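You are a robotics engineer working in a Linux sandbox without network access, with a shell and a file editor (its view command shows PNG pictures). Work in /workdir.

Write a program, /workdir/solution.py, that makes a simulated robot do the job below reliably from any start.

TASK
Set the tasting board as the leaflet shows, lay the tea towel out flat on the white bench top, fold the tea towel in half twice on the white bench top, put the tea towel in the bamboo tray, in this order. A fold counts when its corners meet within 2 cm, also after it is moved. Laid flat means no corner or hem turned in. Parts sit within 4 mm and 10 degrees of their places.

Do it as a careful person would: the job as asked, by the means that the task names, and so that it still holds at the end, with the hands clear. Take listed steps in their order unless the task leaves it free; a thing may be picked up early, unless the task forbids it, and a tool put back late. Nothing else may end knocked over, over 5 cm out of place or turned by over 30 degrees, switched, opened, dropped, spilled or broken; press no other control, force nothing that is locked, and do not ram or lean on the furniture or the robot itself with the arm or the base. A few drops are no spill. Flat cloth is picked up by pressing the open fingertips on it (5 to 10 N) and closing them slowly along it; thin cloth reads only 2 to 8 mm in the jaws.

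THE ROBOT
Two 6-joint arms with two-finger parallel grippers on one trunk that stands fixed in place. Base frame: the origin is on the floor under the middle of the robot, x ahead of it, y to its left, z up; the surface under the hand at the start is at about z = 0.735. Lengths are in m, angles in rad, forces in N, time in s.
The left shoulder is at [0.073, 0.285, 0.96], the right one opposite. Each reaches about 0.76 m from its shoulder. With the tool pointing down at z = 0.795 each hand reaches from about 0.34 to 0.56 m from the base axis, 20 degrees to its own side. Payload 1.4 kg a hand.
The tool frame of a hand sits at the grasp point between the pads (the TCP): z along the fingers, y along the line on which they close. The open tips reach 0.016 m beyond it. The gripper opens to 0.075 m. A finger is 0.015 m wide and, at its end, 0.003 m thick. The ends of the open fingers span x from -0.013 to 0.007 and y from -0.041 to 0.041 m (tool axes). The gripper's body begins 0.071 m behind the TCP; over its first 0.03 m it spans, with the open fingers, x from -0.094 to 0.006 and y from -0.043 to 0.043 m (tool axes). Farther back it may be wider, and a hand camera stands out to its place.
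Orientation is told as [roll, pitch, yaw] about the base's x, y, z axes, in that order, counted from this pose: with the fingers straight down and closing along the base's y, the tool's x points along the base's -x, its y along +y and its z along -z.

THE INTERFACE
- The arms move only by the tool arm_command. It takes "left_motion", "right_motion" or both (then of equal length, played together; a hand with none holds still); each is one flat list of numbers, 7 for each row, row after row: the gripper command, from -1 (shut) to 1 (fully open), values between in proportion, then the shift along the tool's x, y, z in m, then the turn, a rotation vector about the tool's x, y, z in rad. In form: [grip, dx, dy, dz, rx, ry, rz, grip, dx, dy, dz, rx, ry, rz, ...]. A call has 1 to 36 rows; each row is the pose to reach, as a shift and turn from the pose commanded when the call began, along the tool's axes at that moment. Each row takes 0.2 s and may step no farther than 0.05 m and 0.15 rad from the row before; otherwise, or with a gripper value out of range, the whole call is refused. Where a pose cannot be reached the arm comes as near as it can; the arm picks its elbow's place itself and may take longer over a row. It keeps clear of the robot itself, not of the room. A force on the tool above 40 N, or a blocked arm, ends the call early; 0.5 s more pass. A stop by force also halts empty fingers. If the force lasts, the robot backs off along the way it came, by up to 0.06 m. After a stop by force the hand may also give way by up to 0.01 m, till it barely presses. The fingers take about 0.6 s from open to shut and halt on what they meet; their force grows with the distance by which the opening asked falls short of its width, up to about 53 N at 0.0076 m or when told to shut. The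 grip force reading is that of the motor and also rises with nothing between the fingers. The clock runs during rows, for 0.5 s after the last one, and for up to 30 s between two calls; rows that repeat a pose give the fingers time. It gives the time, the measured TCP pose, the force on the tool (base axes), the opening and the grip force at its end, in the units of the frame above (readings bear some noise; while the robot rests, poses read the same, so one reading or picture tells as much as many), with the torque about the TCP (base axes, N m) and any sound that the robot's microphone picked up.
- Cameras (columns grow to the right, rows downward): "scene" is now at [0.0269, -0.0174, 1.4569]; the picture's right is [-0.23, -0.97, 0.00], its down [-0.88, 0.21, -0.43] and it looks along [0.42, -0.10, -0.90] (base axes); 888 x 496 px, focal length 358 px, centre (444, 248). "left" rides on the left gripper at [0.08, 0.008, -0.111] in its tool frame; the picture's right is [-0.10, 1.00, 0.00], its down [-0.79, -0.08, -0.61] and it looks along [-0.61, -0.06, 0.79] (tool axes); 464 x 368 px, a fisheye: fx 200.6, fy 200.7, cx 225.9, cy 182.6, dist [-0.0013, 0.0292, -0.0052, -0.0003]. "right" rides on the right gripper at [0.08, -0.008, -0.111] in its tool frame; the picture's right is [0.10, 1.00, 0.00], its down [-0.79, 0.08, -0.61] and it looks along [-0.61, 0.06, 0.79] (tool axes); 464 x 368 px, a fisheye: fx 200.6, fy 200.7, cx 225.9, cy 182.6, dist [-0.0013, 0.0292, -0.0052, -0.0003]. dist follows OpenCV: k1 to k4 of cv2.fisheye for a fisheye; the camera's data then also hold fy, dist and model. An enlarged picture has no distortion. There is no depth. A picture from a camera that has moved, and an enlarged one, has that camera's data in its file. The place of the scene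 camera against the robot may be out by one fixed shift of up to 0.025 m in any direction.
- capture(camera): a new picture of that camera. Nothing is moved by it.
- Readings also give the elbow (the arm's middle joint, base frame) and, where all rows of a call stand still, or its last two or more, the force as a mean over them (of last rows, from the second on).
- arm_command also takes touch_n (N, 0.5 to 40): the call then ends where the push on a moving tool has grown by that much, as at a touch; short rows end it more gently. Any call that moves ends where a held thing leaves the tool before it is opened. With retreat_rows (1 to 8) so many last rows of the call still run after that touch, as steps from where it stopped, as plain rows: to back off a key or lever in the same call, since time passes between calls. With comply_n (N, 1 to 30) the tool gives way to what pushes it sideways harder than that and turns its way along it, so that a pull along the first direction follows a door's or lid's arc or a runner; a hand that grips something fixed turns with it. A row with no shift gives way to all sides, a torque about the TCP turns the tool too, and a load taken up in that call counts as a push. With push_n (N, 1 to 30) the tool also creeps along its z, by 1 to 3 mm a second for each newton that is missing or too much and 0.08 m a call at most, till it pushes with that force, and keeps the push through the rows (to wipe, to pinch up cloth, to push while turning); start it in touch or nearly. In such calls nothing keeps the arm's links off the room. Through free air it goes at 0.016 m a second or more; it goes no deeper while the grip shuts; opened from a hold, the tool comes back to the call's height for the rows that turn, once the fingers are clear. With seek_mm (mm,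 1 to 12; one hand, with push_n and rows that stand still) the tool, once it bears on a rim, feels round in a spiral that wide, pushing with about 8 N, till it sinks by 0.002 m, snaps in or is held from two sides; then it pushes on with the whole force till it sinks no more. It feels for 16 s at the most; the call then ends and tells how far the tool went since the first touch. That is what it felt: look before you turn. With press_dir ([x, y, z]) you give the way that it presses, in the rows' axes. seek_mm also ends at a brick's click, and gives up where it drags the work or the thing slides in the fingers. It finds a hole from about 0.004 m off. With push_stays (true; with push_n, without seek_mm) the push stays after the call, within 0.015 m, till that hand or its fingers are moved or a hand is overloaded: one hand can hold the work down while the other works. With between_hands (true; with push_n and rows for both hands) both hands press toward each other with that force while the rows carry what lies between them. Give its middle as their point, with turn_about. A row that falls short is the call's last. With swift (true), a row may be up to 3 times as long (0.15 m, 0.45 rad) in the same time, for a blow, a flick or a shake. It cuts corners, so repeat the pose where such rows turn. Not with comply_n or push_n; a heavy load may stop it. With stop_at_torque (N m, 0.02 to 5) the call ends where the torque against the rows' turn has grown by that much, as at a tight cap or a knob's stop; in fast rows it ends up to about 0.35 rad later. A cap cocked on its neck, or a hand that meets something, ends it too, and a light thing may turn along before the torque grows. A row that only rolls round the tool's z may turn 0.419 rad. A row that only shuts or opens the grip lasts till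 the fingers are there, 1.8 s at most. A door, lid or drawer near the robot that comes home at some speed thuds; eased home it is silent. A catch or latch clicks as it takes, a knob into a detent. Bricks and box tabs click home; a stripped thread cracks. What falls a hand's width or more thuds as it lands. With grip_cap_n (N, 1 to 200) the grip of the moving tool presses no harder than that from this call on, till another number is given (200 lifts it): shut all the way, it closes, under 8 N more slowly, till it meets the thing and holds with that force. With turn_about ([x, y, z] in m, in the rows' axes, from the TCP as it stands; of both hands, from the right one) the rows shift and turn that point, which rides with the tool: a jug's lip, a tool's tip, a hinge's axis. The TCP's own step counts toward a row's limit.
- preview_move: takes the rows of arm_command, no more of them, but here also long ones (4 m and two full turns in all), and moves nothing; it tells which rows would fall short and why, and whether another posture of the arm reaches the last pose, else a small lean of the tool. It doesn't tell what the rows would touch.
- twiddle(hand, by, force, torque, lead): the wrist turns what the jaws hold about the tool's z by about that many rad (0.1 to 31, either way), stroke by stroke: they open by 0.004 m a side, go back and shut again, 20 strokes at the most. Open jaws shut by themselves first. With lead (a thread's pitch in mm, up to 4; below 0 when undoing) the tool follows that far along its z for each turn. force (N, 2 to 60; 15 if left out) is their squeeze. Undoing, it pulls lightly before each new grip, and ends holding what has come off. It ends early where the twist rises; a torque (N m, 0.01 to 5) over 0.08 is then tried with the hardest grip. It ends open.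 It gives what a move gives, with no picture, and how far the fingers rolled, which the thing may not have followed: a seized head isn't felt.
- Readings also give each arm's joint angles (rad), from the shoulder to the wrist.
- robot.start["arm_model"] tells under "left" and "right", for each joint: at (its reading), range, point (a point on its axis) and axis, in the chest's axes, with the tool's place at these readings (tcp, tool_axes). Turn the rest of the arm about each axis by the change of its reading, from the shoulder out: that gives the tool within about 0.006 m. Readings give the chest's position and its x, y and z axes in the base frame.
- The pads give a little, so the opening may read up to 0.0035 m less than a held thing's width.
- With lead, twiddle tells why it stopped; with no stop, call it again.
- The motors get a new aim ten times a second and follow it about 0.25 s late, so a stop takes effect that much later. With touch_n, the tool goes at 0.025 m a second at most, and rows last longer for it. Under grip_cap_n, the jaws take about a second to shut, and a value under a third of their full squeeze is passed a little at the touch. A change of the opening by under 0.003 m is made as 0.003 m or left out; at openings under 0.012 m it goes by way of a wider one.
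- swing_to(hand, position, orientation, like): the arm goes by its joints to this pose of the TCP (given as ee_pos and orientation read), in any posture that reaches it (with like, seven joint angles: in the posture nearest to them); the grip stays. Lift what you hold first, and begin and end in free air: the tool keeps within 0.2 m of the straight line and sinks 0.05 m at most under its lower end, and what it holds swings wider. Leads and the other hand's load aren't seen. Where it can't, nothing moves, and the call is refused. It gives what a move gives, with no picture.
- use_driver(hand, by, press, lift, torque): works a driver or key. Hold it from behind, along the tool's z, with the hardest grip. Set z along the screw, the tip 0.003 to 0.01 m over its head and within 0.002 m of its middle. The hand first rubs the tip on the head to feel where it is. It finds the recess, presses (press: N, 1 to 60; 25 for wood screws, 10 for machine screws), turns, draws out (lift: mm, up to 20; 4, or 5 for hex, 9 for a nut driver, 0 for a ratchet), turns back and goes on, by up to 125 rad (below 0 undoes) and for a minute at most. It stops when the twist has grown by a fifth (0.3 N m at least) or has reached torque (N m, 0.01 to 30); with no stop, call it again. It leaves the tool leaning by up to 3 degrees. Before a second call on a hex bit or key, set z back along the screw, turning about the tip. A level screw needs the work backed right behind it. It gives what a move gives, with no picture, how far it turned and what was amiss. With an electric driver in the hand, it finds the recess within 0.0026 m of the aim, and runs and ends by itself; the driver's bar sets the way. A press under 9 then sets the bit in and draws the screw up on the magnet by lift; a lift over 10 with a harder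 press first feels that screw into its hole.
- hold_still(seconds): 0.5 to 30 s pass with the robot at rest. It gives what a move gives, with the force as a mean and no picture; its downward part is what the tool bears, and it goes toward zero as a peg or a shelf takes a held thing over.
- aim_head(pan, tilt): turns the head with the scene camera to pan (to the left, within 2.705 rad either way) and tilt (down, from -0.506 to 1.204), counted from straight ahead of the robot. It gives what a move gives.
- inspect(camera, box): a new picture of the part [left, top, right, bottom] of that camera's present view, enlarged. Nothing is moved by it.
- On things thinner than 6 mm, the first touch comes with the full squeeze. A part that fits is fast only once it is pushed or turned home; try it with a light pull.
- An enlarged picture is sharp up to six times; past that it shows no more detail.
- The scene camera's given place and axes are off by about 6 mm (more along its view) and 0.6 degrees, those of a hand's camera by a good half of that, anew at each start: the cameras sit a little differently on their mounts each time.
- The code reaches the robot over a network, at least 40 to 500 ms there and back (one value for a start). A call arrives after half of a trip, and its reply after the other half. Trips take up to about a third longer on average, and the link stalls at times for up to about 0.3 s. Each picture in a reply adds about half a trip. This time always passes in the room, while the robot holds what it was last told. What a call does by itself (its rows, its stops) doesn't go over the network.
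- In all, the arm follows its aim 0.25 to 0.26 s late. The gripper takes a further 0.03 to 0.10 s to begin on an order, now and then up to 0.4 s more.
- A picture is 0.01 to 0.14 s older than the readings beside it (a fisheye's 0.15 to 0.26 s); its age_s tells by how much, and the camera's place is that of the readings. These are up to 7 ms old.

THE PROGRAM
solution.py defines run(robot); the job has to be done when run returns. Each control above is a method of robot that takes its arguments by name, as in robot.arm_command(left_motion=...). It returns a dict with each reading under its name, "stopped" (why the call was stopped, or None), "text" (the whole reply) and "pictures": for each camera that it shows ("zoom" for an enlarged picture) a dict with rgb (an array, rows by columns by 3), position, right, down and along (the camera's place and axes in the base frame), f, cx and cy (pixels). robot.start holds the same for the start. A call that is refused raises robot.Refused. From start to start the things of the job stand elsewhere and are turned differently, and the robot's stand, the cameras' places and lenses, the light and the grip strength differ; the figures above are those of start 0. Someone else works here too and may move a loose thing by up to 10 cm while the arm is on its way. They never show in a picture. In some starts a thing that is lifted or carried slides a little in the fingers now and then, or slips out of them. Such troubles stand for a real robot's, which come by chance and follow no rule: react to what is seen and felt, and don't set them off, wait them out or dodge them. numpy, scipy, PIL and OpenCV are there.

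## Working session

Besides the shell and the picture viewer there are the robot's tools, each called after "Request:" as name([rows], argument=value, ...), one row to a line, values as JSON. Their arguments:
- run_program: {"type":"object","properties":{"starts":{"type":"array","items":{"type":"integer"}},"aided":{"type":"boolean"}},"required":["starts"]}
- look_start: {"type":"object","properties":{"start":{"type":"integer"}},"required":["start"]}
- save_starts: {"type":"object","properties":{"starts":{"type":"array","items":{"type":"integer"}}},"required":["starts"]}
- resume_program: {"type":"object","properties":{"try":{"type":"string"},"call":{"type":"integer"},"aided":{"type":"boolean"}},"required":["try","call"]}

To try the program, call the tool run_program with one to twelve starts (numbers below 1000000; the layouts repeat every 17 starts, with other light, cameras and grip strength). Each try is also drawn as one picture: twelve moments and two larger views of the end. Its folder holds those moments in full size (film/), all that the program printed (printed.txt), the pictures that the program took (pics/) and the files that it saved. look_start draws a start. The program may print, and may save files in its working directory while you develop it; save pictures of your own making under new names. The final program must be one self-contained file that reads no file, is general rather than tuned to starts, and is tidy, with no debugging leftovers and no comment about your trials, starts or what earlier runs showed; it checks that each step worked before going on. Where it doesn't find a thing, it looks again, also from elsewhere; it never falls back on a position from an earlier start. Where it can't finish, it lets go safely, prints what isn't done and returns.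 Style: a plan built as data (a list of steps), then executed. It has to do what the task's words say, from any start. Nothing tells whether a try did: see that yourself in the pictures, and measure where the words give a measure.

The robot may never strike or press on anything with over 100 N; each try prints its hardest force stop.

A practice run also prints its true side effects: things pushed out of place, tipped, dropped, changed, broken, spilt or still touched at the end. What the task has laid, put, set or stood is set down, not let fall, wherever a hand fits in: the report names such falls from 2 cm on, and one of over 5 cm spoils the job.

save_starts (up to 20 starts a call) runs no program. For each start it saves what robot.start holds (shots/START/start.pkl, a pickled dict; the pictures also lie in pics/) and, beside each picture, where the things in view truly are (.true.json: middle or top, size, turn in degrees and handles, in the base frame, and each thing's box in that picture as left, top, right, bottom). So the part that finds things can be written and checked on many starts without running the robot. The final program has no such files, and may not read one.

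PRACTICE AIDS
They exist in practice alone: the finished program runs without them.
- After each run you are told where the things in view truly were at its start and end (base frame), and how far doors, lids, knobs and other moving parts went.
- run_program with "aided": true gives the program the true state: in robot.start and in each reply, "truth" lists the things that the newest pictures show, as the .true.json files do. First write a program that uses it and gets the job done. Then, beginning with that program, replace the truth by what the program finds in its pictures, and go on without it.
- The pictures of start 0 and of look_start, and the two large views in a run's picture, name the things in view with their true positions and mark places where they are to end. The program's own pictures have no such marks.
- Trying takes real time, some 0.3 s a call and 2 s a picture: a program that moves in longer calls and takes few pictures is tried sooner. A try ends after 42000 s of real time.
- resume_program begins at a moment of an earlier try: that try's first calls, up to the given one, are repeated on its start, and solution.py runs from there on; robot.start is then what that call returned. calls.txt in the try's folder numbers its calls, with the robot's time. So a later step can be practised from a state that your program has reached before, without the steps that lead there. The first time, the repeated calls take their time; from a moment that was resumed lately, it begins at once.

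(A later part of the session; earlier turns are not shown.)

```bash
cd /workdir; wc -l src/*.py; cat src/a_base.py src/b_arm.py
```

```text
   113 src/a_base.py
   304 src/b_arm.py
   267 src/c_view.py
   106 src/d_space.py
   117 src/d_things.py
   182 src/e_find.py
   239 src/f_world.py
   318 src/g_tea.py
   172 src/h_cloth.py
   394 src/i_hands.py
   343 src/j_towel.py
   231 src/k_folds.py
    82 src/z_plan.py
  2868 total
"""Sets the tasting board, then spreads, folds and puts away the tea towel."""
import contextlib
import itertools
import math
import re
from collections import namedtuple

import cv2
import numpy as np
from scipy import ndimage
from scipy.optimize import minimize
from scipy.spatial.transform import Rotation

# ---------------------------------------------------------------- geometry

UP = np.array([0.0, 0.0, 1.0])
TOOL_DOWN = np.diag([-1.0, 1.0, -1.0])
BENCH_Z = 0.735


class Trouble(Exception):
    """A step can't go on as it is."""


class Undone(Trouble):
    """What the steps before should have left is not there."""


class Pose(namedtuple("Pose", "p R")):
    """A place and axes; a @ b chains two poses, a(points) maps points."""

    def __matmul__(self, other):
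        return Pose(self.p + self.R @ other.p, self.R @ other.R)

    def __call__(self, points):
        return np.asarray(points, float) @ self.R.T + self.p

    def inverse(self):
        return Pose(-self.R.T @ self.p, self.R.T)

    def shifted(self, by):
        return Pose(self.p + by, self.R)

    def at_height(self, z):
        return Pose(at(self.p, z), self.R)

    def toward(self, other, share):
        return Pose(self.p + share * (other.p - self.p), self.R @ rot(share * rotvec(self.R.T @ other.R)))

    @property
    def yaw(self):
        return bearing(self.R[:, 0])


def norm(v):
    return np.linalg.norm(v, axis=-1)


def unit(v):
    v = np.asarray(v, float)
    return v / np.maximum(norm(v), 1e-12)[..., None]


def at(xy, z):
    return np.array([xy[0], xy[1], z], float)


def lifted(xy, z):
    xy = np.asarray(xy, float)[..., :2]
    return np.concatenate([xy, np.broadcast_to(z, xy.shape[:-1])[..., None]], -1)


def rot(v):
    return cv2.Rodrigues(np.asarray(v, float))[0]


def rotvec(R):
    return Rotation.from_matrix(R).as_rotvec()


def turn_between(a, b):
    """The smallest rotation that takes direction a to direction b."""
    axis = np.cross(a, b)
    return rot(unit(axis) * math.atan2(norm(axis), a @ b))


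def wrap(angle):
    return (angle + np.pi) % (2 * np.pi) - np.pi


def heading(angle):
    return np.stack([np.cos(angle), np.sin(angle)], -1)


def bearing(v):
    return math.atan2(v[1], v[0])


def across(v):
    return np.array([-v[1], v[0]])


def upright(p, yaw=0.0):
    return Pose(np.asarray(p, float), rot(UP * yaw))


def tool_axes(yaw, lean=0.0, roll=0.0):
    """Fingers down, then leaning forward toward the heading yaw."""
    return rot(UP * yaw) @ rot([0, -lean, 0]) @ rot([roll, 0, 0]) @ TOOL_DOWN


def floats(values):
    return [float(v) for v in values]
# ---------------------------------------------------------------- the arms

SIDES = {"left": 1.0, "right": -1.0}
OTHER = {"left": "right", "right": "left"}
JOINT_LOW = np.array([-2.583, -1.536, 0.035, -1.536, 0.035, -2.059])
JOINT_HIGH = np.array([3.019, 2.059, 3.054, 1.536, 3.107, 2.059])
JOINT_STIFFNESS = np.array([80.0, 80.0, 80.0, 10.0, 10.0, 10.0])
JOINT_DRAG = np.array([0.004, 0.013, 0.011, 0.007, 0.006, 0.006])  # how far friction holds a joint back
UPPER_ARM, FOREARM, FOREARM_BEND = 0.264, math.hypot(0.06, 0.245), math.atan2(0.06, 0.245)
FULL_OPENING, TIP = 0.075, 0.016
FALLS_SHORT = re.compile(r"(left|right) hand out of reach.*?row (\d+).*?short by ([\d.]+) m(?: and ([\d.]+) rad)?")
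# Balls (x, y, z, radius) in the tool's axes that the robot keeps off its own body.
HULL = np.array([[0.083, 0, -0.135, 0.019], [-0.011, 0.039, -0.045, 0.03], [-0.011, -0.039, -0.045, 0.03],
                 [-0.07, 0.017, -0.079, 0.05], [-0.07, -0.017, -0.079, 0.05], [-0.044, 0, -0.168, 0.059]])


def shoulder(hand):
    return np.array([0.06, 0.3 * SIDES[hand], 0.96])


def joints_for(hand, pose):
    """The elbow-up joint angles for a pose of the tool; out of reach, those of the stretched arm."""
    side, x, z = SIDES[hand], pose.R[:, 0], pose.R[:, 2]
    wrist = pose.p - 0.1664 * z - 0.044 * x - shoulder(hand)
    swing = bearing(wrist)
    c, s = math.cos(swing), math.sin(swing)
    pitch = math.atan2(z[0] * c + z[1] * s, z[2]) % (2 * math.pi)
    out = wrist[0] * c + wrist[1] * s - 0.074 * math.sin(pitch) - 0.02
    up = wrist[2] - 0.074 * math.cos(pitch)
    cosine = (out * out + up * up - UPPER_ARM ** 2 - FOREARM ** 2) / (2 * UPPER_ARM * FOREARM)
    bend = math.acos(min(max(cosine, -1), 1))
    lift = math.atan2(out, up) - math.atan2(FOREARM * math.sin(bend), UPPER_ARM + FOREARM * math.cos(bend))
    elbow = bend + FOREARM_BEND
    axis = np.array([c * math.cos(pitch), s * math.cos(pitch), -math.sin(pitch)])
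    return np.array([-side * swing, lift, elbow, wrap(pitch - lift - elbow),
                     math.acos(min(max(side * (z[0] * s - z[1] * c), -1), 1)),
                     side * math.atan2(axis @ pose.R[:, 1], axis @ x)])


def slack(hand, pose):
    """How easily an arm takes a pose: 0 at the end of its reach or of a joint's range, 1 and more with ease."""
    q = joints_for(hand, pose)
    spare = (UPPER_ARM + FOREARM) * (1 - math.cos((q[2] - FOREARM_BEND) / 2))
    return min((q - JOINT_LOW).min() / 0.2, (JOINT_HIGH - q).min() / 0.2, (spare - 0.004) / 0.03)


def body_gap(hand, pose):
    """How far a hand is from where the robot would stop it short of its base or the arm's mount."""
    points = pose(HULL[:, :3])
    outside = np.abs(points - [0, 0, 0.5]) - [0.16, 0.43, 0.372]
    base = norm(np.maximum(outside, 0)) + np.minimum(outside.max(-1), 0)
    mount = np.hypot(norm((points - shoulder(hand))[:, :2]), np.maximum(points[:, 2] - 1.0, 0)) - 0.059
    return (np.minimum(base, mount) - HULL[:, 3]).min()


def arm_at(hand, q):
    """The tool's pose, the joints' places and the joints' axes at these angles."""
    s = SIDES[hand]
    points = np.array([[0.06, 0.3 * s, 0.92], [0.08, 0.3 * s, 0.96], [0.08, 0.3 * s, 1.224], [0.02, 0.3 * s, 1.469],
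                       [0.02, 0.3 * s, 1.543], [0.02, 0.3 * s, 1.543], [0.064, 0.1336 * s, 1.543]])
    axes = np.array([[0, 0, -s], [0, 1, 0], [0, 1, 0], [0, 1, 0], [-s, 0, 0], [0, 1, 0]])
    R = np.array([[1, 0, 0], [0, 0, -s], [0, s, 0]])
    for j in range(6):
        turn = rot(axes[j] * q[j])
        points[j + 1:] = (points[j + 1:] - points[j]) @ turn.T + points[j]
        axes[j + 1:] = axes[j + 1:] @ turn.T
        R = turn @ R
    return Pose(points[6], R), points[:6], axes


def wrist_axes(hand, pose):
    """The directions about which the wrist's three joints turn the tool."""
    z = pose.R[:, 2]
    pitch = at(across(heading(bearing(pose([-0.044, 0, -0.1664]) - shoulder(hand)))), 0)
    return np.array([pitch, unit(np.cross(pitch, z)), z])


def wind_up(hand, q, force):
    """The joints' extra lead that makes the tool press with this force."""
    tool, points, axes = arm_at(hand, q)
    return np.cross(axes, tool.p - points) @ force / JOINT_STIFFNESS


def rows_between(a, b, pace, turn):
    return max(1, math.ceil(norm(b.p - a.p) / pace), math.ceil(norm(rotvec(a.R.T @ b.R)) / turn))


class Stopped(Trouble):
    """The robot ended a move early."""


class Rig:
    """The robot, with moves that make up for the friction in its soft joints and for its readings' errors.

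    Poses are as the scene camera has the room; readings and aims are as the robot has them."""

    def __init__(self, robot):
        self.robot = robot
        self.state = dict(robot.start)
        self.aim = {hand: self.reading(hand) for hand in SIDES}
        self.opening = {hand: self.width(hand) for hand in SIDES}
        self.drag = {hand: np.zeros(6) for hand in SIDES}
        self.offset = {hand: np.zeros(3) for hand in SIDES}
        self.twist = {hand: np.zeros(3) for hand in SIDES}
        self.friction = {hand: JOINT_DRAG for hand in SIDES}
        self.unsure = set()  # the hands whose aims the robot may have changed
        self.camera_shift = {camera: np.zeros(3) for camera in ("scene", *SIDES)}

    def call(self, tool, **arguments):
        try:
            reply = getattr(self.robot, tool)(**arguments)
        except self.robot.Refused as refusal:
            raise Trouble(f"{tool} was refused: {refusal}") from None
        self.state.update(reply)
        return reply

    def reading(self, hand):
        turn = Rotation.from_euler("xyz", self.state[hand + "_orientation"]).as_matrix()
        return Pose(np.array(self.state[hand + "_ee_pos"], float), turn @ TOOL_DOWN)

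    def wrist_error(self, hand, reading):
        return rot(self.twist[hand] @ wrist_axes(hand, reading))

    def pose(self, hand):
        reading = self.reading(hand)
        return Pose(reading.p + self.offset[hand], self.wrist_error(hand, reading) @ reading.R)

    def as_read(self, hand, pose):
        reading = pose
        for _ in range(2):
            reading = Pose(pose.p - self.offset[hand], self.wrist_error(hand, reading).T @ pose.R)
        return reading

    def slack(self, hand, pose):
        pose = self.as_read(hand, pose)
        return min(slack(hand, pose), (body_gap(hand, pose) - 0.012) / 0.015)

    def gap(self, poses, balls):
        """The room that the arms leave each other in these poses, truly and as the robot has them."""
        return min(arms_gap(poses, balls), arms_gap({hand: self.as_read(hand, poses[hand]) for hand in SIDES}, balls))

    def can_go(self, routes):
        """Whether the robot would take the hands through these poses together."""
        legs, motions = max(map(len, routes.values())), {}
        for hand, way in routes.items():
            poses = [way[min(leg, len(way) - 1)] for leg in np.unique(np.linspace(0, legs - 1, 36).round().astype(int))]
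            turn, rows = np.zeros(3), []
            for step in (self.aim[hand].inverse() @ self.as_read(hand, pose) for pose in poses):
                short = rotvec(step.R)
                turn = min(short, short - 2 * np.pi * unit(short), key=lambda each: norm(each - turn))
                rows += [0.0, *step.p, *turn]
            motions[hand + "_motion"] = floats(rows)
        try:
            text = self.robot.preview_move(**motions)["text"]
            dbg("PREVIEW", text[:300] if "fall short" in text else "ok")
            return "fall short" not in text
        except self.robot.Refused:
            return True

    def width(self, hand):
        return self.state[hand + "_gripper_width"]

    def elbow_up(self, hand):
        """Whether the arm stands in the posture that the moves here reckon with."""
        angles = np.delete(self.state[hand + "_joint angles"], 2)
        return np.abs(angles - joints_for(hand, self.reading(hand))).max() < 0.15

    def lead(self, hand):
        return joints_for(hand, self.aim[hand]) - joints_for(hand, self.reading(hand))

    def view(self, camera, picture, white=None):
        view = View(picture, white, self.camera_shift[camera])
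        if camera in SIDES:
            view.pose = self.pose(camera) @ self.reading(camera).inverse() @ view.pose
        return view

    def look(self, camera):
        if camera in SIDES:
            self.call("hold_still", seconds=0.5)
        return self.view(camera, self.call("capture", camera=camera)["pictures"][camera])

    def zoom(self, camera, view, points):
        reply = self.call("inspect", camera=camera, box=view.box_round(points))
        return self.view(camera, reply["pictures"]["zoom"], view.white)

    def shift_camera(self, camera, views, by):
        """Corrects a camera's given place, for these views and from now on."""
        self.camera_shift[camera] = self.camera_shift[camera] + views[0].pose.R.T @ by
        for view in views:
            view.pose = view.pose.shifted(by)

    def register(self, hand, views, seen, known):
        """Corrects a hand's pose and its camera's views so that a thing seen by it is where it is known to be."""
        change = known @ seen.inverse()
        tool, reading = change @ self.pose(hand), self.reading(hand)
        self.offset[hand] = tool.p - reading.p
        self.twist[hand] = np.linalg.solve(wrist_axes(hand, reading).T, rotvec(tool.R @ reading.R.T))
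        for view in views:
            view.pose = change @ view.pose

    def swing(self, hand, pose):
        pose = self.as_read(hand, pose)
        angles = Rotation.from_matrix(pose.R @ TOOL_DOWN).as_euler("xyz")
        like = np.insert(joints_for(hand, pose), 2, 0.0)
        reply = self.call("swing_to", hand=hand, position=floats(pose.p), orientation=floats(angles), like=floats(like))
        self.aim[hand] = self.reading(hand) if reply["stopped"] else pose
        self.drag[hand] = np.clip(self.lead(hand), -JOINT_DRAG, JOINT_DRAG)
        if reply["stopped"]:
            raise Stopped(reply["stopped"])
        self.unsure.discard(hand)

    def play(self, rows, **options):
        """Sends rows of (aim, opening) to one hand or both; goes on past a row that the robot misses by a little."""
        shortfalls = 0
        while any(rows.values()):
            motions = {}
            for hand in rows:
                steps = [(self.aim[hand].inverse() @ aim, opening) for aim, opening in rows[hand][:36]]
                motions[hand + "_motion"] = floats(
                    v for step, opening in steps
                    for v in (np.clip(2 * opening / FULL_OPENING - 1, -1, 1), *step.p, *rotvec(step.R)))
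            reply = self.call("arm_command", **motions, **options)
            short = {hand: (int(row), float(by), float(angle or 0)) for hand, row, by, angle in FALLS_SHORT.findall(reply["text"])}
            count, shortfalls = min([len(steps)] + [row for row, _, _ in short.values()]), shortfalls + bool(short)
            failure = reply["stopped"] or next((f"the {hand} hand's way is out of reach" for hand, (_, by, angle) in short.items()
                                                if by > 0.012 or angle > 0.12 or shortfalls > 8), None)
            for hand in rows:
                before = rows[hand][count - 2][0] if count > 1 else self.aim[hand]
                aim, self.opening[hand] = rows[hand][count - 1]
                if hand in short:
                    aim = aim.toward(before, min(short[hand][1] / max(norm(aim.p - before.p), 1e-4), 1.0))
                self.aim[hand] = self.reading(hand) if failure else aim
            if failure or short:
                self.unsure.update(rows)
            if failure:
                raise Stopped(failure)
            rows = self.spaced({hand: each[count:] for hand, each in rows.items()}, options.get("swift", False))

    def move(self, routes, opening=None, pace=0.03, turn=0.11, press=0.0, then_press=0.0):
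        """Takes hands from where they are through poses; they may press down all the way, or at its end.

        The pace, in m a row, may be given for each leg."""
        legs = range(max(map(len, routes.values())))
        paces = np.broadcast_to(pace, len(legs))
        routes = {hand: [self.reading(hand)] + [self.as_read(hand, way[min(leg, len(way) - 1)]) for leg in legs]
                  for hand, way in routes.items()}
        counts = [max(rows_between(*way[leg:leg + 2], paces[leg], turn) for way in routes.values()) for leg in legs]
        rows = {}
        for hand, way in routes.items():
            poses = [way[leg].toward(way[leg + 1], (k + 1) / counts[leg]) for leg in legs for k in range(counts[leg])]
            q, drag, aims = joints_for(hand, way[0]), self.drag[hand], []
            for pose in poses:
                last, q = q, joints_for(hand, pose)
                drag = np.clip(drag + 8 * (q - last), -JOINT_DRAG, JOINT_DRAG)
                aims.append(self.ahead(hand, pose, drag + wind_up(hand, q, -press * UP) if press else drag))
            if then_press:
                aims.append(self.ahead(hand, poses[-1], drag + wind_up(hand, q, -then_press * UP)))
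            self.drag[hand] = drag
            goal = self.opening[hand] if opening is None else opening
            rows[hand] = list(zip(aims, np.linspace(self.opening[hand], goal, len(aims) + 1)[1:]))
        swift = bool(paces.max() > 0.05)
        self.play(self.spaced(rows, swift), **({"swift": True} if swift else {}))

    @staticmethod
    def ahead(hand, pose, lead):
        """The aim that lies ahead of a pose by these joint angles."""
        q = joints_for(hand, pose)
        return arm_at(hand, q + lead)[0] @ (arm_at(hand, q)[0].inverse() @ pose)

    def spaced(self, rows, swift=False):
        """The rows, with more put in where a step would be too long."""
        result, last = {hand: [] for hand in rows}, {hand: self.aim[hand] for hand in rows}
        longest = np.array([0.049, 0.148]) * (3 if swift else 1)
        for row in zip(*rows.values()):
            count = max(rows_between(last[hand], aim, *longest) for hand, (aim, _) in zip(rows, row))
            for hand, (aim, opening) in zip(rows, row):
                result[hand] += [(last[hand].toward(aim, (k + 1) / count), opening) for k in range(count)]
                last[hand] = aim
        return result

    def settle(self, hand, pose, sink=False, press=0.0):
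        """Backs a hand off and brings it down onto a pose close by; with sink, it only goes on down, and may press.

        Each joint turns the same way every time, so that its friction and play repeat."""
        pose = self.as_read(hand, pose)
        rise = joints_for(hand, pose.shifted(0.007 * UP)) - joints_for(hand, pose)
        way = np.where(rise < -1e-5, -1.0, 1.0)
        lead, back = -way * self.friction[hand], rise + 0.006 * way
        if sink:
            aims = [self.ahead(hand, self.reading(hand).toward(pose, share), lead) for share in (0.25, 0.5, 0.75, 1)]
            if press:
                aims.append(self.ahead(hand, pose, lead + wind_up(hand, joints_for(hand, pose), -press * UP)))
        else:
            leads = [back + 1.5 * way * JOINT_DRAG] * 2 + [lead + share * back for share in (1, 0.6, 0.3, 0)]
            aims = [self.ahead(hand, pose, each) for each in leads]
        self.play(self.spaced({hand: [(aim, self.opening[hand]) for aim in aims]}))
        self.drag[hand] = -way * JOINT_DRAG
        if not sink:
            felt = np.clip(-way * self.lead(hand), -0.03, 0.045)
            self.friction[hand] = 0.35 * self.friction[hand] + 0.65 * felt

    def grip(self, hands, opening, rows=1, **options):
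        self.play({hand: [(self.aim[hand], w) for w in np.linspace(self.opening[hand], opening, rows + 1)[1:]]
                   for hand in hands}, **options)
```

```bash
cd /workdir; cat src/i_hands.py
```

```text
# ---------------------------------------------------------------- holding cloth

LAYER = 0.0018  # what a pinched layer reads in the jaws
BACK = 0.006  # how far a pinch goes back inward as it is set down
SLIP = 1.15  # how much farther the fingers turn than the towel that they press on
LOWEST_VIEW = 0.055  # a camera nearer to the bench than this sees the towel too nearly edge-on
MOST_STRAY = 0.022  # a sighting that puts a hand farther than this from its usual offset is mistaken
HOLDING_BALLS = hand_balls(0.02)
CLOTH_LEANS = (0.0, 0.12, 0.25, 0.38, 0.5, 0.62, 0.72, 0.8)
MORE_DIP = (0.0, -0.04, 0.03)  # for the first, second and third try at a pinch

# A place to pinch: the spot between the open fingertips, the way from the inner finger to the outer one, the opening,
# what a turn from the best way costs, how much farther inward the hand stands when it is shut, the angle by which the
# outer finger is the lower one, the opening at which the fingers stop pressing, and the range of layers for a good hold.
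Nip = namedtuple("Nip", "spot way opening cost slide dip gathered bite", defaults=(0.0, 0.0, 0.0, 0.0, (0.35, np.inf)))
Pinch = namedtuple("Pinch", "ease nip tool")


def tips_at(point, R):
    """The tool's pose with the lowest edge of its fingertips at a point."""
    return Pose(np.asarray(point, float) - tips_of(Pose(np.zeros(3), R)), R)


def tips_of(pose):
    return pose([0.0065 * np.clip(-4 * pose.R[2, 0], -1, 1), 0, TIP])


def when_shut(nip, tool):
    return tool.shifted(at(-nip.slide * nip.way, 0))


def pinch_options(job, room, hand, nips):
    """The ways for a hand to pinch at one of these nips, the best first."""
    balls, options = hand_balls(nips[0].opening), []
    for nip, half, lean in itertools.product(nips, (0, np.pi), CLOTH_LEANS):
        yaw, dip = wrap(bearing(nip.way) + np.pi / 2 + half), nip.dip + (nip.dip > 0) * MORE_DIP[job.misses[hand] % 3]
        tool = tips_at(at(nip.spot, BENCH_Z + 0.001), rot(at(dip * across(nip.way), 0)) @ tool_axes(yaw, lean))
        reach = min(job.rig.slack(hand, tool), job.rig.slack(hand, when_shut(nip, tool)) if nip.slide else np.inf)
        reach = min(reach, job.rig.slack(hand, tool.shifted(0.05 * UP)) + 0.15) / 0.6 if reach > 0 else 0.0
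        clear = room.gap(tool, balls) / 0.012 if reach > 0 else 0.0
        if clear > 0.1:
            cost = 0.4 * lean ** 2 + nip.cost + 0.12 * abs(wrap(yaw - facing_out(hand, nip.spot)))
            cost += sum(0.3 for who, tried in job.failed
                        if who == hand and norm(tried.p - tool.p) < 0.015 and norm(rotvec(tried.R.T @ tool.R)) < 0.2)
            options.append(Pinch(min(reach, clear, 1.0) - cost, nip, tool))
    return sorted(options, key=lambda option: -option.ease)


def plan_pinches(job, nips, tray_open=False, spare=0.0):
    """The best pinches among these nips (by hand) that leave the arms room for each other; None if there are none."""
    if not all(nips.values()):
        return None
    room, balls = Room(job.blocks(tray_open=tray_open)), hand_balls(0.05)
    options = [pinch_options(job, room, hand, each)[:24] for hand, each in nips.items()]
    best = (-np.inf, None)
    for choice in sorted(itertools.product(*options), key=lambda pinches: -sum(each.ease for each in pinches)):
        ease, pinches = sum(each.ease for each in choice), dict(zip(nips, choice))
        if ease <= best[0]:
            break
        gap = 1.0 if len(choice) == 1 else job.rig.gap({hand: each.tool for hand, each in pinches.items()}, balls) - spare
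        if 0.004 < gap < 1 and choice[0].nip.slide:
            gap = min(gap, job.rig.gap({hand: when_shut(each.nip, each.tool) for hand, each in pinches.items()}, HOLDING_BALLS))
        if gap > 0.004:
            best = max(best, (ease - 30 * max(0.025 - gap, 0), pinches), key=lambda option: option[0])
    return best[1]


def ease_of(pinches):
    return min(each.ease for each in pinches.values()) if pinches else -9.0


def can_pinch(job, pinches):
    """Whether the robot would bring the hands to these pinches and let them press."""
    return job.rig.can_go({hand: job.way_to(hand, each.tool) + [each.tool.shifted(by * UP) for by in (0.04, 0.0, -0.02)]
                           for hand, each in pinches.items()})


def checked_pinches(job, nips, **options):
    """The best pinches among these nips that the robot would make; None if there are none."""
    for _ in range(4):
        pinches = plan_pinches(job, nips, **options)
        if not pinches or can_pinch(job, pinches):
            return pinches
        alone = [hand for hand, each in pinches.items() if not can_pinch(job, {hand: each})]
        job.failed += [(hand, pinches[hand].tool) for hand in alone or pinches]
    return None


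def easiest_pinch(job, nips, **options):
    """The best pinch among these nips for either hand, with the other one out of the way; None if there is none."""
    hands = sorted(SIDES, key=lambda hand: -ease_of(plan_pinches(job, {hand: nips}, **options)))
    for hand in hands:
        job.park([OTHER[hand]])
        pinches = checked_pinches(job, {hand: nips}, **options)
        if pinches:
            return pinches
    return None


def camera_height(tool):
    return tool([0.08, 0, -0.111])[2] - BENCH_Z


def lies_low(job, cloth):
    """Whether the towel is folded or nearly spread out, and not in a heap."""
    return bool(job.folds) or cloth.area > 0.7 * TOWEL_SIDE ** 2


def sight_cloth(job, hand, cloth, spot, shift):
    """Sets a hand right by the towel's outline round a spot, as both cameras see it; a flat towel also tells its tilt."""
    if camera_height(job.rig.pose(hand)) < LOWEST_VIEW:
        return
    reach, tilt = (0.32, 0.01) if lies_low(job, cloth) else (0.08, 0.004)
    view, edge, known = job.hand_view(hand), cloth.edge_near(spot, reach), upright(at(spot, cloth.chart.z))
    hidden = job.finger_mask(hand, view) + opened((view.light < 0.3) & ~is_cloth(view), 2)
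    fit = fit_pose([view], lambda eye, _: [edge], known, [*shift, tilt, tilt, 0.015], [0.014, 0.009, 0.005, 0.003],
                   [hidden], near=0.002)
    dbg("cloth seen", hand, (fit.pose.p - known.p) * 1e3, np.degrees(rotvec(fit.pose.R)), fit.share)
    if fit.share > 0.45 and norm((job.stray(hand) + known.p - fit.pose.p)[:2]) < MOST_STRAY:
        job.rig.register(hand, [view], fit.pose, known)


def find_fingertip(view, clouds, expected):
    """How far a fingertip stands from where it is thought to be in a picture from above, and how well it shows.

    The hand is given as clouds of points round its parts, that finger first."""
    tip = clouds[0][:4].mean(0)
    chart = Chart(tip, 0.05, 0.0005, tip[2])
    finger, hand = (chart.draw(view, view.covered(parts, 0)) > 0.5 for parts in (clouds[:1], clouds))
    near = norm(chart.points - tip) < 0.016
    inside, around = finger & near, ~hand & near
    if not inside.any() or around.sum() < 0.5 * near.sum():
        return np.zeros(3), 0.0
    brightest = min(np.percentile(chart.draw(view, view.light)[finger], 40) + 0.22, 0.6)
    dark = chart.draw(view, (view.teal < 0.78 * np.percentile(view.teal, 90)) & (view.light < brightest) & ~is_wood(view))
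    score = cv2.filter2D(dark, -1, inside / inside.sum() - around / around.sum())
    stray = norm((chart.points - tip - expected)[..., :2]) / MOST_STRAY
    column, row = cv2.minMaxLoc(score - 0.3 * stray ** 2)[3]
    return at(chart.place([column, row]) - tip[:2], 0), score[row, column] * (stray[row, column] < 1)


def sight_tips(job, hand):
    """Sets a hand right by its nearer fingertip as the scene camera sees it; False if that doesn't show."""
    rig, tool = job.rig, job.rig.pose(hand)
    fingers = [tool(cloud) for cloud in finger_clouds(rig.width(hand) - 0.002)]  # the rim mirrors the towel
    finger = min(fingers, key=lambda each: norm(each[0] - job.scene.pose.p))
    body = tool(list(itertools.product((-0.094, 0.006), (-0.043, 0.043), (-0.071, -0.1))))
    view = rig.zoom("scene", job.scene, finger[0] + 0.06 * np.concatenate([np.eye(3), -np.eye(3)]))
    shift, score = find_fingertip(view, [finger, body], -job.stray(hand))
    dbg("tip seen", hand, shift * 1e3, score, (job.stray(hand) + shift) * 1e3)
    if score > 0.7:
        rig.offset[hand] = rig.offset[hand] + shift
    return score > 0.7


def sight_close(job, hand, cloth, spot, height_slack):
    """Sets a hand right that is close over the towel."""
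    if not (lies_low(job, cloth) and sight_tips(job, hand)):
        sight_cloth(job, hand, cloth, spot, [0.005, 0.005, height_slack])


def tune(job, hand):
    """Has a hand look at the tray or the board, unless it has been set right by one of them."""
    if hand in job.offsets:
        return
    slab = min((slab for slab in (job.tray, job.board) if slab), key=lambda s: norm((s.p - shoulder(hand))[:2]))
    yaw = facing_out(hand, slab.p)
    pose = Pose(at(slab.p[:2] - 0.06 * heading(yaw), 0.87), tool_axes(yaw, 0.1))
    job.come_to({hand: drawn_in(job.rig, hand, pose, 0.4)}, 0.05)
    view = job.hand_view(hand)
    if slab is job.tray:
        job.sight_tray(hand, view)
    else:
        job.sight_board(hand, view, job.on_board())


def push_on(rig, ways, **options):
    """Moves hands through poses, going on where the robot stops because cloth has left the fingers."""
    for _ in range(4):
        try:
            return rig.move(ways, **options)
        except Stopped as stop:
            if "left the" not in str(stop):
                raise
        hand, way = next(iter(ways.items()))
        passed = np.argmin([norm(pose.p - rig.pose(hand).p) for pose in way])
        ways = {hand: way[min(passed + 1, len(way) - 1):] for hand, way in ways.items()}
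        options["pace"] = np.min(options.get("pace", 0.03))
    raise Trouble("the cloth keeps catching on the fingers")


def sweep(rig, shifts, opening, rows):
    """Opens or shuts fingers that press on the cloth while the hands shift along it."""
    starts, done = {hand: (rig.reading(hand), rig.lead(hand), rig.opening[hand]) for hand in shifts}, 0
    for _ in range(4):
        try:
            return rig.play(rig.spaced({
                hand: [(rig.ahead(hand, pose.shifted(share * at(shifts[hand], 0)), lead), width + share * (opening - width))
                       for share in np.arange(done + 1, rows + 1) / rows] for hand, (pose, lead, width) in starts.items()}))
        except Stopped as stop:
            if "left the" not in str(stop):
                raise
        share = min((rig.width(hand) - width) / (opening - width or 1.0) for hand, (_, _, width) in starts.items())
        done = int(np.clip(share * rows, done, rows - 1))
    raise Trouble("the cloth keeps catching on the fingers")


def come_over(job, cloth, pinches):
    """Brings hands over their pinches, and sets them right by the towel."""
    rig = job.rig
    opening = max(each.nip.opening for each in pinches.values())
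    for hand in pinches:
        rig.offset[hand] = rig.offset[hand] - job.stray(hand)
    job.come_to({hand: drawn_in(rig, hand, each.tool.shifted(max(0.035, 0.095 - camera_height(each.tool)) * UP), 0.05)
                 for hand, each in pinches.items()}, opening)
    for hand, each in pinches.items():
        if each.nip.opening < opening:
            rig.grip([hand], each.nip.opening)
        sight_cloth(job, hand, cloth, each.nip.spot, [0.007, 0.007, 0.003])


def press_on(job, cloth, pinches, force, within, layers=1):
    """Sets the fingertips down on the towel by eye, within so much of their spots, and presses."""
    rig = job.rig
    come_over(job, cloth, pinches)
    push_on(rig, {hand: [each.tool.shifted(0.018 * UP)] for hand, each in pinches.items()}, pace=0.012)
    for hand, each in pinches.items():
        spot, tool, bias = each.nip.spot, each.tool.shifted(0.001 * (layers - 1) * UP), np.zeros(3)
        for more in (2, 1, 0):
            for _ in range(4):
                rig.settle(hand, tool.shifted(bias + (0.006 + 0.002 * layers) * UP))
                sight_close(job, hand, cloth, spot, 0.002)
                dbg("hover", hand, (rig.pose(hand).p - tool.p - bias) * 1e3)
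                if norm((rig.pose(hand).p - tool.p - bias)[:2]) < within:
                    break
            rig.settle(hand, rig.pose(hand).at_height(tool.p[2]), sink=True, press=force)
            sunk = tool.p[2] - rig.pose(hand).p[2]
            if rig.state[hand + "_contact_force"][2] > 4:
                rig.offset[hand] = rig.offset[hand] + sunk * UP
            sight_close(job, hand, cloth, spot, 0.0005)
            miss = at(rig.pose(hand).p - tool.p, 0)
            dbg("pressed", hand, sunk * 1e3, (rig.pose(hand).p - tool.p) * 1e3, rig.state[hand + "_contact_force"])
            if not more or abs(miss[:2] @ each.nip.way) < 1.2 * within and norm(miss) < 2 * within:
                break
            bias = bias - 0.5 * miss
            push_on(rig, {hand: [rig.pose(hand).shifted(0.008 * UP)]})
    dbg("TRUE", "pressed")


def pinch(job, cloth, pinches, force, within, layers=1):
    """Presses the open fingertips on the towel, shuts them along it and lifts them a little."""
    rig = job.rig
    job.failed += [(hand, each.tool) for hand, each in pinches.items()]
    press_on(job, cloth, pinches, force, within, layers)
    slides = {hand: each.nip.slide * each.nip.way for hand, each in pinches.items()}
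    job.outer = {hand: np.sign(each.tool.R[:2, 1] @ each.nip.way) for hand, each in pinches.items() if each.nip.slide}
    gathered = min(each.nip.gathered for each in pinches.values())
    sweep(rig, {hand: -slide for hand, slide in slides.items()}, gathered, V["rows"])
    if gathered:
        dbg("TRUE", "gathered", V["peek"] and [job.hand_view(h) and 0 for h in pinches])
        push_on(rig, {hand: [rig.pose(hand).shifted(V["rise"] * UP)] for hand in pinches}, opening=0.0, press=V["press2"])
    rig.grip(pinches, 0.0, rows=2, grip_cap_n=200)
    dbg("TRUE", "shut")
    for hand in pinches:
        job.misses[hand] = (job.misses[hand] + 1) * (rig.width(hand) < 0.35 * LAYER)
    if not all(each.nip.bite[0] < rig.width(hand) / LAYER < each.nip.bite[1] for hand, each in pinches.items()):
        if gathered:
            push_on(rig, {hand: [rig.pose(hand)] for hand in pinches}, press=0.6 * force)
        sweep(rig, {hand: 1.2 * slide for hand, slide in slides.items()}, max(each.nip.opening for each in pinches.values()), 8)
        dbg("TRUE", "undone")
        lift_off(job, pinches)
        raise Trouble("the fingers didn't get a good hold of the towel")
    job.turned_over = False
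    for hand in pinches:
        job.offsets[hand].append(rig.offset[hand])
    haul(job, {hand: [rig.pose(hand).shifted(0.015 * UP)] for hand in pinches}, pace=0.008)
    dbg("TRUE", "lifted")
    del job.failed[-len(pinches):]


def haul(job, ways, **options):
    """Moves hands that hold the towel, and checks that they still do."""
    push_on(job.rig, ways, **options)
    if min(job.rig.width(hand) for hand in ways) < 0.35 * LAYER:
        raise Trouble("the fingers don't hold the towel")


HOLDING_TRIALS = sorted((abs(tilt) + 2 * abs(turn), tilt, turn)
                        for tilt in np.arange(-4, 12) * 0.12 for turn in np.arange(-5, 6) * 0.25)


def holding_at(job, room, hand, point, R):
    """The strain and the pose of a hand with its fingertips at a point and axes as like R as the arm can have them."""
    now, out, best = job.rig.pose(hand), facing_out(hand, point), (np.inf, None)
    axis, rolled = -at(across(heading(out)), 0), wrap(tool_yaw(now) - facing_out(hand, now.p))
    rolled += wrap(tool_yaw(Pose(point, R)) - out - rolled)
    too_far = rolled - np.clip(rolled, -2.2, 2.2)  # the wrist can't roll on round the back
    for cost, tilt, turn in HOLDING_TRIALS:
        if cost >= best[0]:
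            break
        pose = tips_at(point, rot(axis * tilt) @ rot(UP * (turn - too_far)) @ R)
        cost += 3 * max(0.5 - job.rig.slack(hand, pose), 0)
        if cost < best[0]:
            low = (pose(HOLDING_BALLS[:, :3])[:, 2] - HOLDING_BALLS[:, 3])[HOLDING_BALLS[:, 2] < -0.04].min()
            cost += 150 * (max(0.012 - room.gap(pose, HOLDING_BALLS), 0) + max(BENCH_Z + 0.014 - low, 0))
            best = min(best, (cost, pose), key=lambda option: option[0])
    return best[0] + 2 * abs(too_far), best[1]


def along(job, points, axes):
    """Ways (by hand) for fingertips that go through points, with axes like these."""
    room = Room(job.blocks(tray_open=True))
    return {hand: [holding_at(job, room, hand, point, axes[hand])[1] for point in points[hand]] for hand in points}


def release(job, slides, opening):
    """Opens the fingers as they slide on, and lifts them clear."""
    rig = job.rig
    push_on(rig, {hand: [rig.pose(hand).shifted(at(slide, 0))] for hand, slide in slides.items()}, opening=opening, pace=0.008)
    rig.grip(slides, opening, rows=2)
    dbg("TRUE", "opened")
    lift_off(job, slides)


def lift_off(job, hands):
    rig, job.outer = job.rig, {}
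    up = {hand: job.over(hand, rig.pose(hand), rig.pose(hand).p[2] + 0.05, 0.02) for hand in hands}
    push_on(rig, {hand: [up[hand], aside] for hand, aside in job.parted(up).items()}, pace=0.015)


def free_stroke(job, hand, shift, opening):
    """As much of a level shift as a hand has room and reach for."""
    room, balls, pose = Room(job.blocks(tray_open=True)), hand_balls(opening), job.rig.pose(hand)
    return next((by for by in np.linspace(at(shift, 0), 0, 12)
                 if room.gap(pose.shifted(by), balls) > 0.004 and job.rig.slack(hand, pose.shifted(by)) > 0), np.zeros(3))


def smooth_out(job, hands, opening, onward, back=BACK):
    """Undoes the pinches: presses them on the bench and opens the fingers as they stroke outward and draw the towel on."""
    rig = job.rig
    outward = {hand: job.outer[hand] * unit(rig.pose(hand).R[:2, 1]) for hand in hands}
    down = {hand: rig.pose(hand).shifted(at(-back * way, BENCH_Z + 0.001 - tips_of(rig.pose(hand))[2]))
            for hand, way in outward.items()}
    rig.move({hand: [pose] for hand, pose in down.items()}, pace=0.007, then_press=5.0)
    dbg("TRUE", "down")
    sweep(rig, {hand: free_stroke(job, hand, (opening / 2 + back + 0.004) * way + onward, opening)
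                for hand, way in outward.items()}, opening, 8)
    dbg("TRUE", "opened")
    lift_off(job, outward)


def upper_side(pose):
    """The way from the lower finger of a tilted hand to the upper one."""
    return pose.R[:, 1] * np.clip(pose.R[2, 1] / 0.2, -1, 1)


def slip_out(job, hands, steps, opening):
    """Lifts the upper finger of tilted hands off the towel and draws the lower one out from under it, by these steps."""
    rig = job.rig
    push_on(rig, {hand: [rig.pose(hand).shifted(upper_side(rig.pose(hand)) * opening / 2)] for hand in hands},
            opening=opening, pace=0.004)
    rig.grip(hands, opening, rows=3)
    dbg("TRUE", "opened")
    poses = {hand: rig.pose(hand) for hand in hands}
    push_on(rig, along(job, {hand: tips_of(pose) + np.array(steps) for hand, pose in poses.items()},
                       {hand: pose.R for hand, pose in poses.items()}), pace=0.01)
    dbg("TRUE", "out")
    lift_off(job, hands)


def slide_towel(job, cloth, layers, moves):
    """Presses the open fingertips on the towel's middle and slides it by the easiest of these turns and goals."""
    rig, room, balls, box = job.rig, Room(job.blocks(tray_open=True)), hand_balls(FULL_OPENING), cloth.box()
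    middle, long = cloth.middle, np.argmax(sides_of(box))
    if cloth.depth_at(middle) < 0.03:
        middle = cloth.inset(middle, min(0.03, 0.9 * cloth.depth.max()))
    nips = [Nip(middle, heading(bearing(box[long - 3] - box[long]) + angle), FULL_OPENING, 0.3 * abs(angle))
            for angle in np.arange(-1, 3) * np.pi / 4]
    options = []
    for hand in SIDES:
        for each, (turn, goal) in itertools.product(pinch_options(job, room, hand, nips), moves):
            way = [upright(at(middle + share * (goal - cloth.middle), 0), share * SLIP * turn) @ each.tool.shifted(at(-middle, 0))
                   for share in (0.25, 0.5, 0.75, 1.0)]
            ease = min(min(rig.slack(hand, pose) / 0.6, room.gap(pose, balls) / 0.012) for pose in way)
            options.append((min(ease, 1.0) + each.ease if ease > 0 else -np.inf, hand, each, way, turn))
    ease, hand, each, way, turn = max(options, key=lambda option: option[0], default=[-np.inf] * 5)
    if ease == -np.inf:
        raise Trouble("the towel's middle is out of reach")
    dbg("slide", hand, ease, turn, middle, way[-1].p, tool_yaw(each.tool))
    press_on(job, cloth, {hand: each}, 7.0, 0.012, layers)
    push_on(rig, {hand: [pose.at_height(rig.pose(hand).p[2]) for pose in way]}, pace=0.01, turn=0.08, press=7.0)
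    dbg("TRUE", "slid", rig.state[hand + "_contact_force"])
    lift_off(job, [hand])
    job.folds, job.turned_over = [heading(bearing(way) + turn) for way in job.folds], False
```

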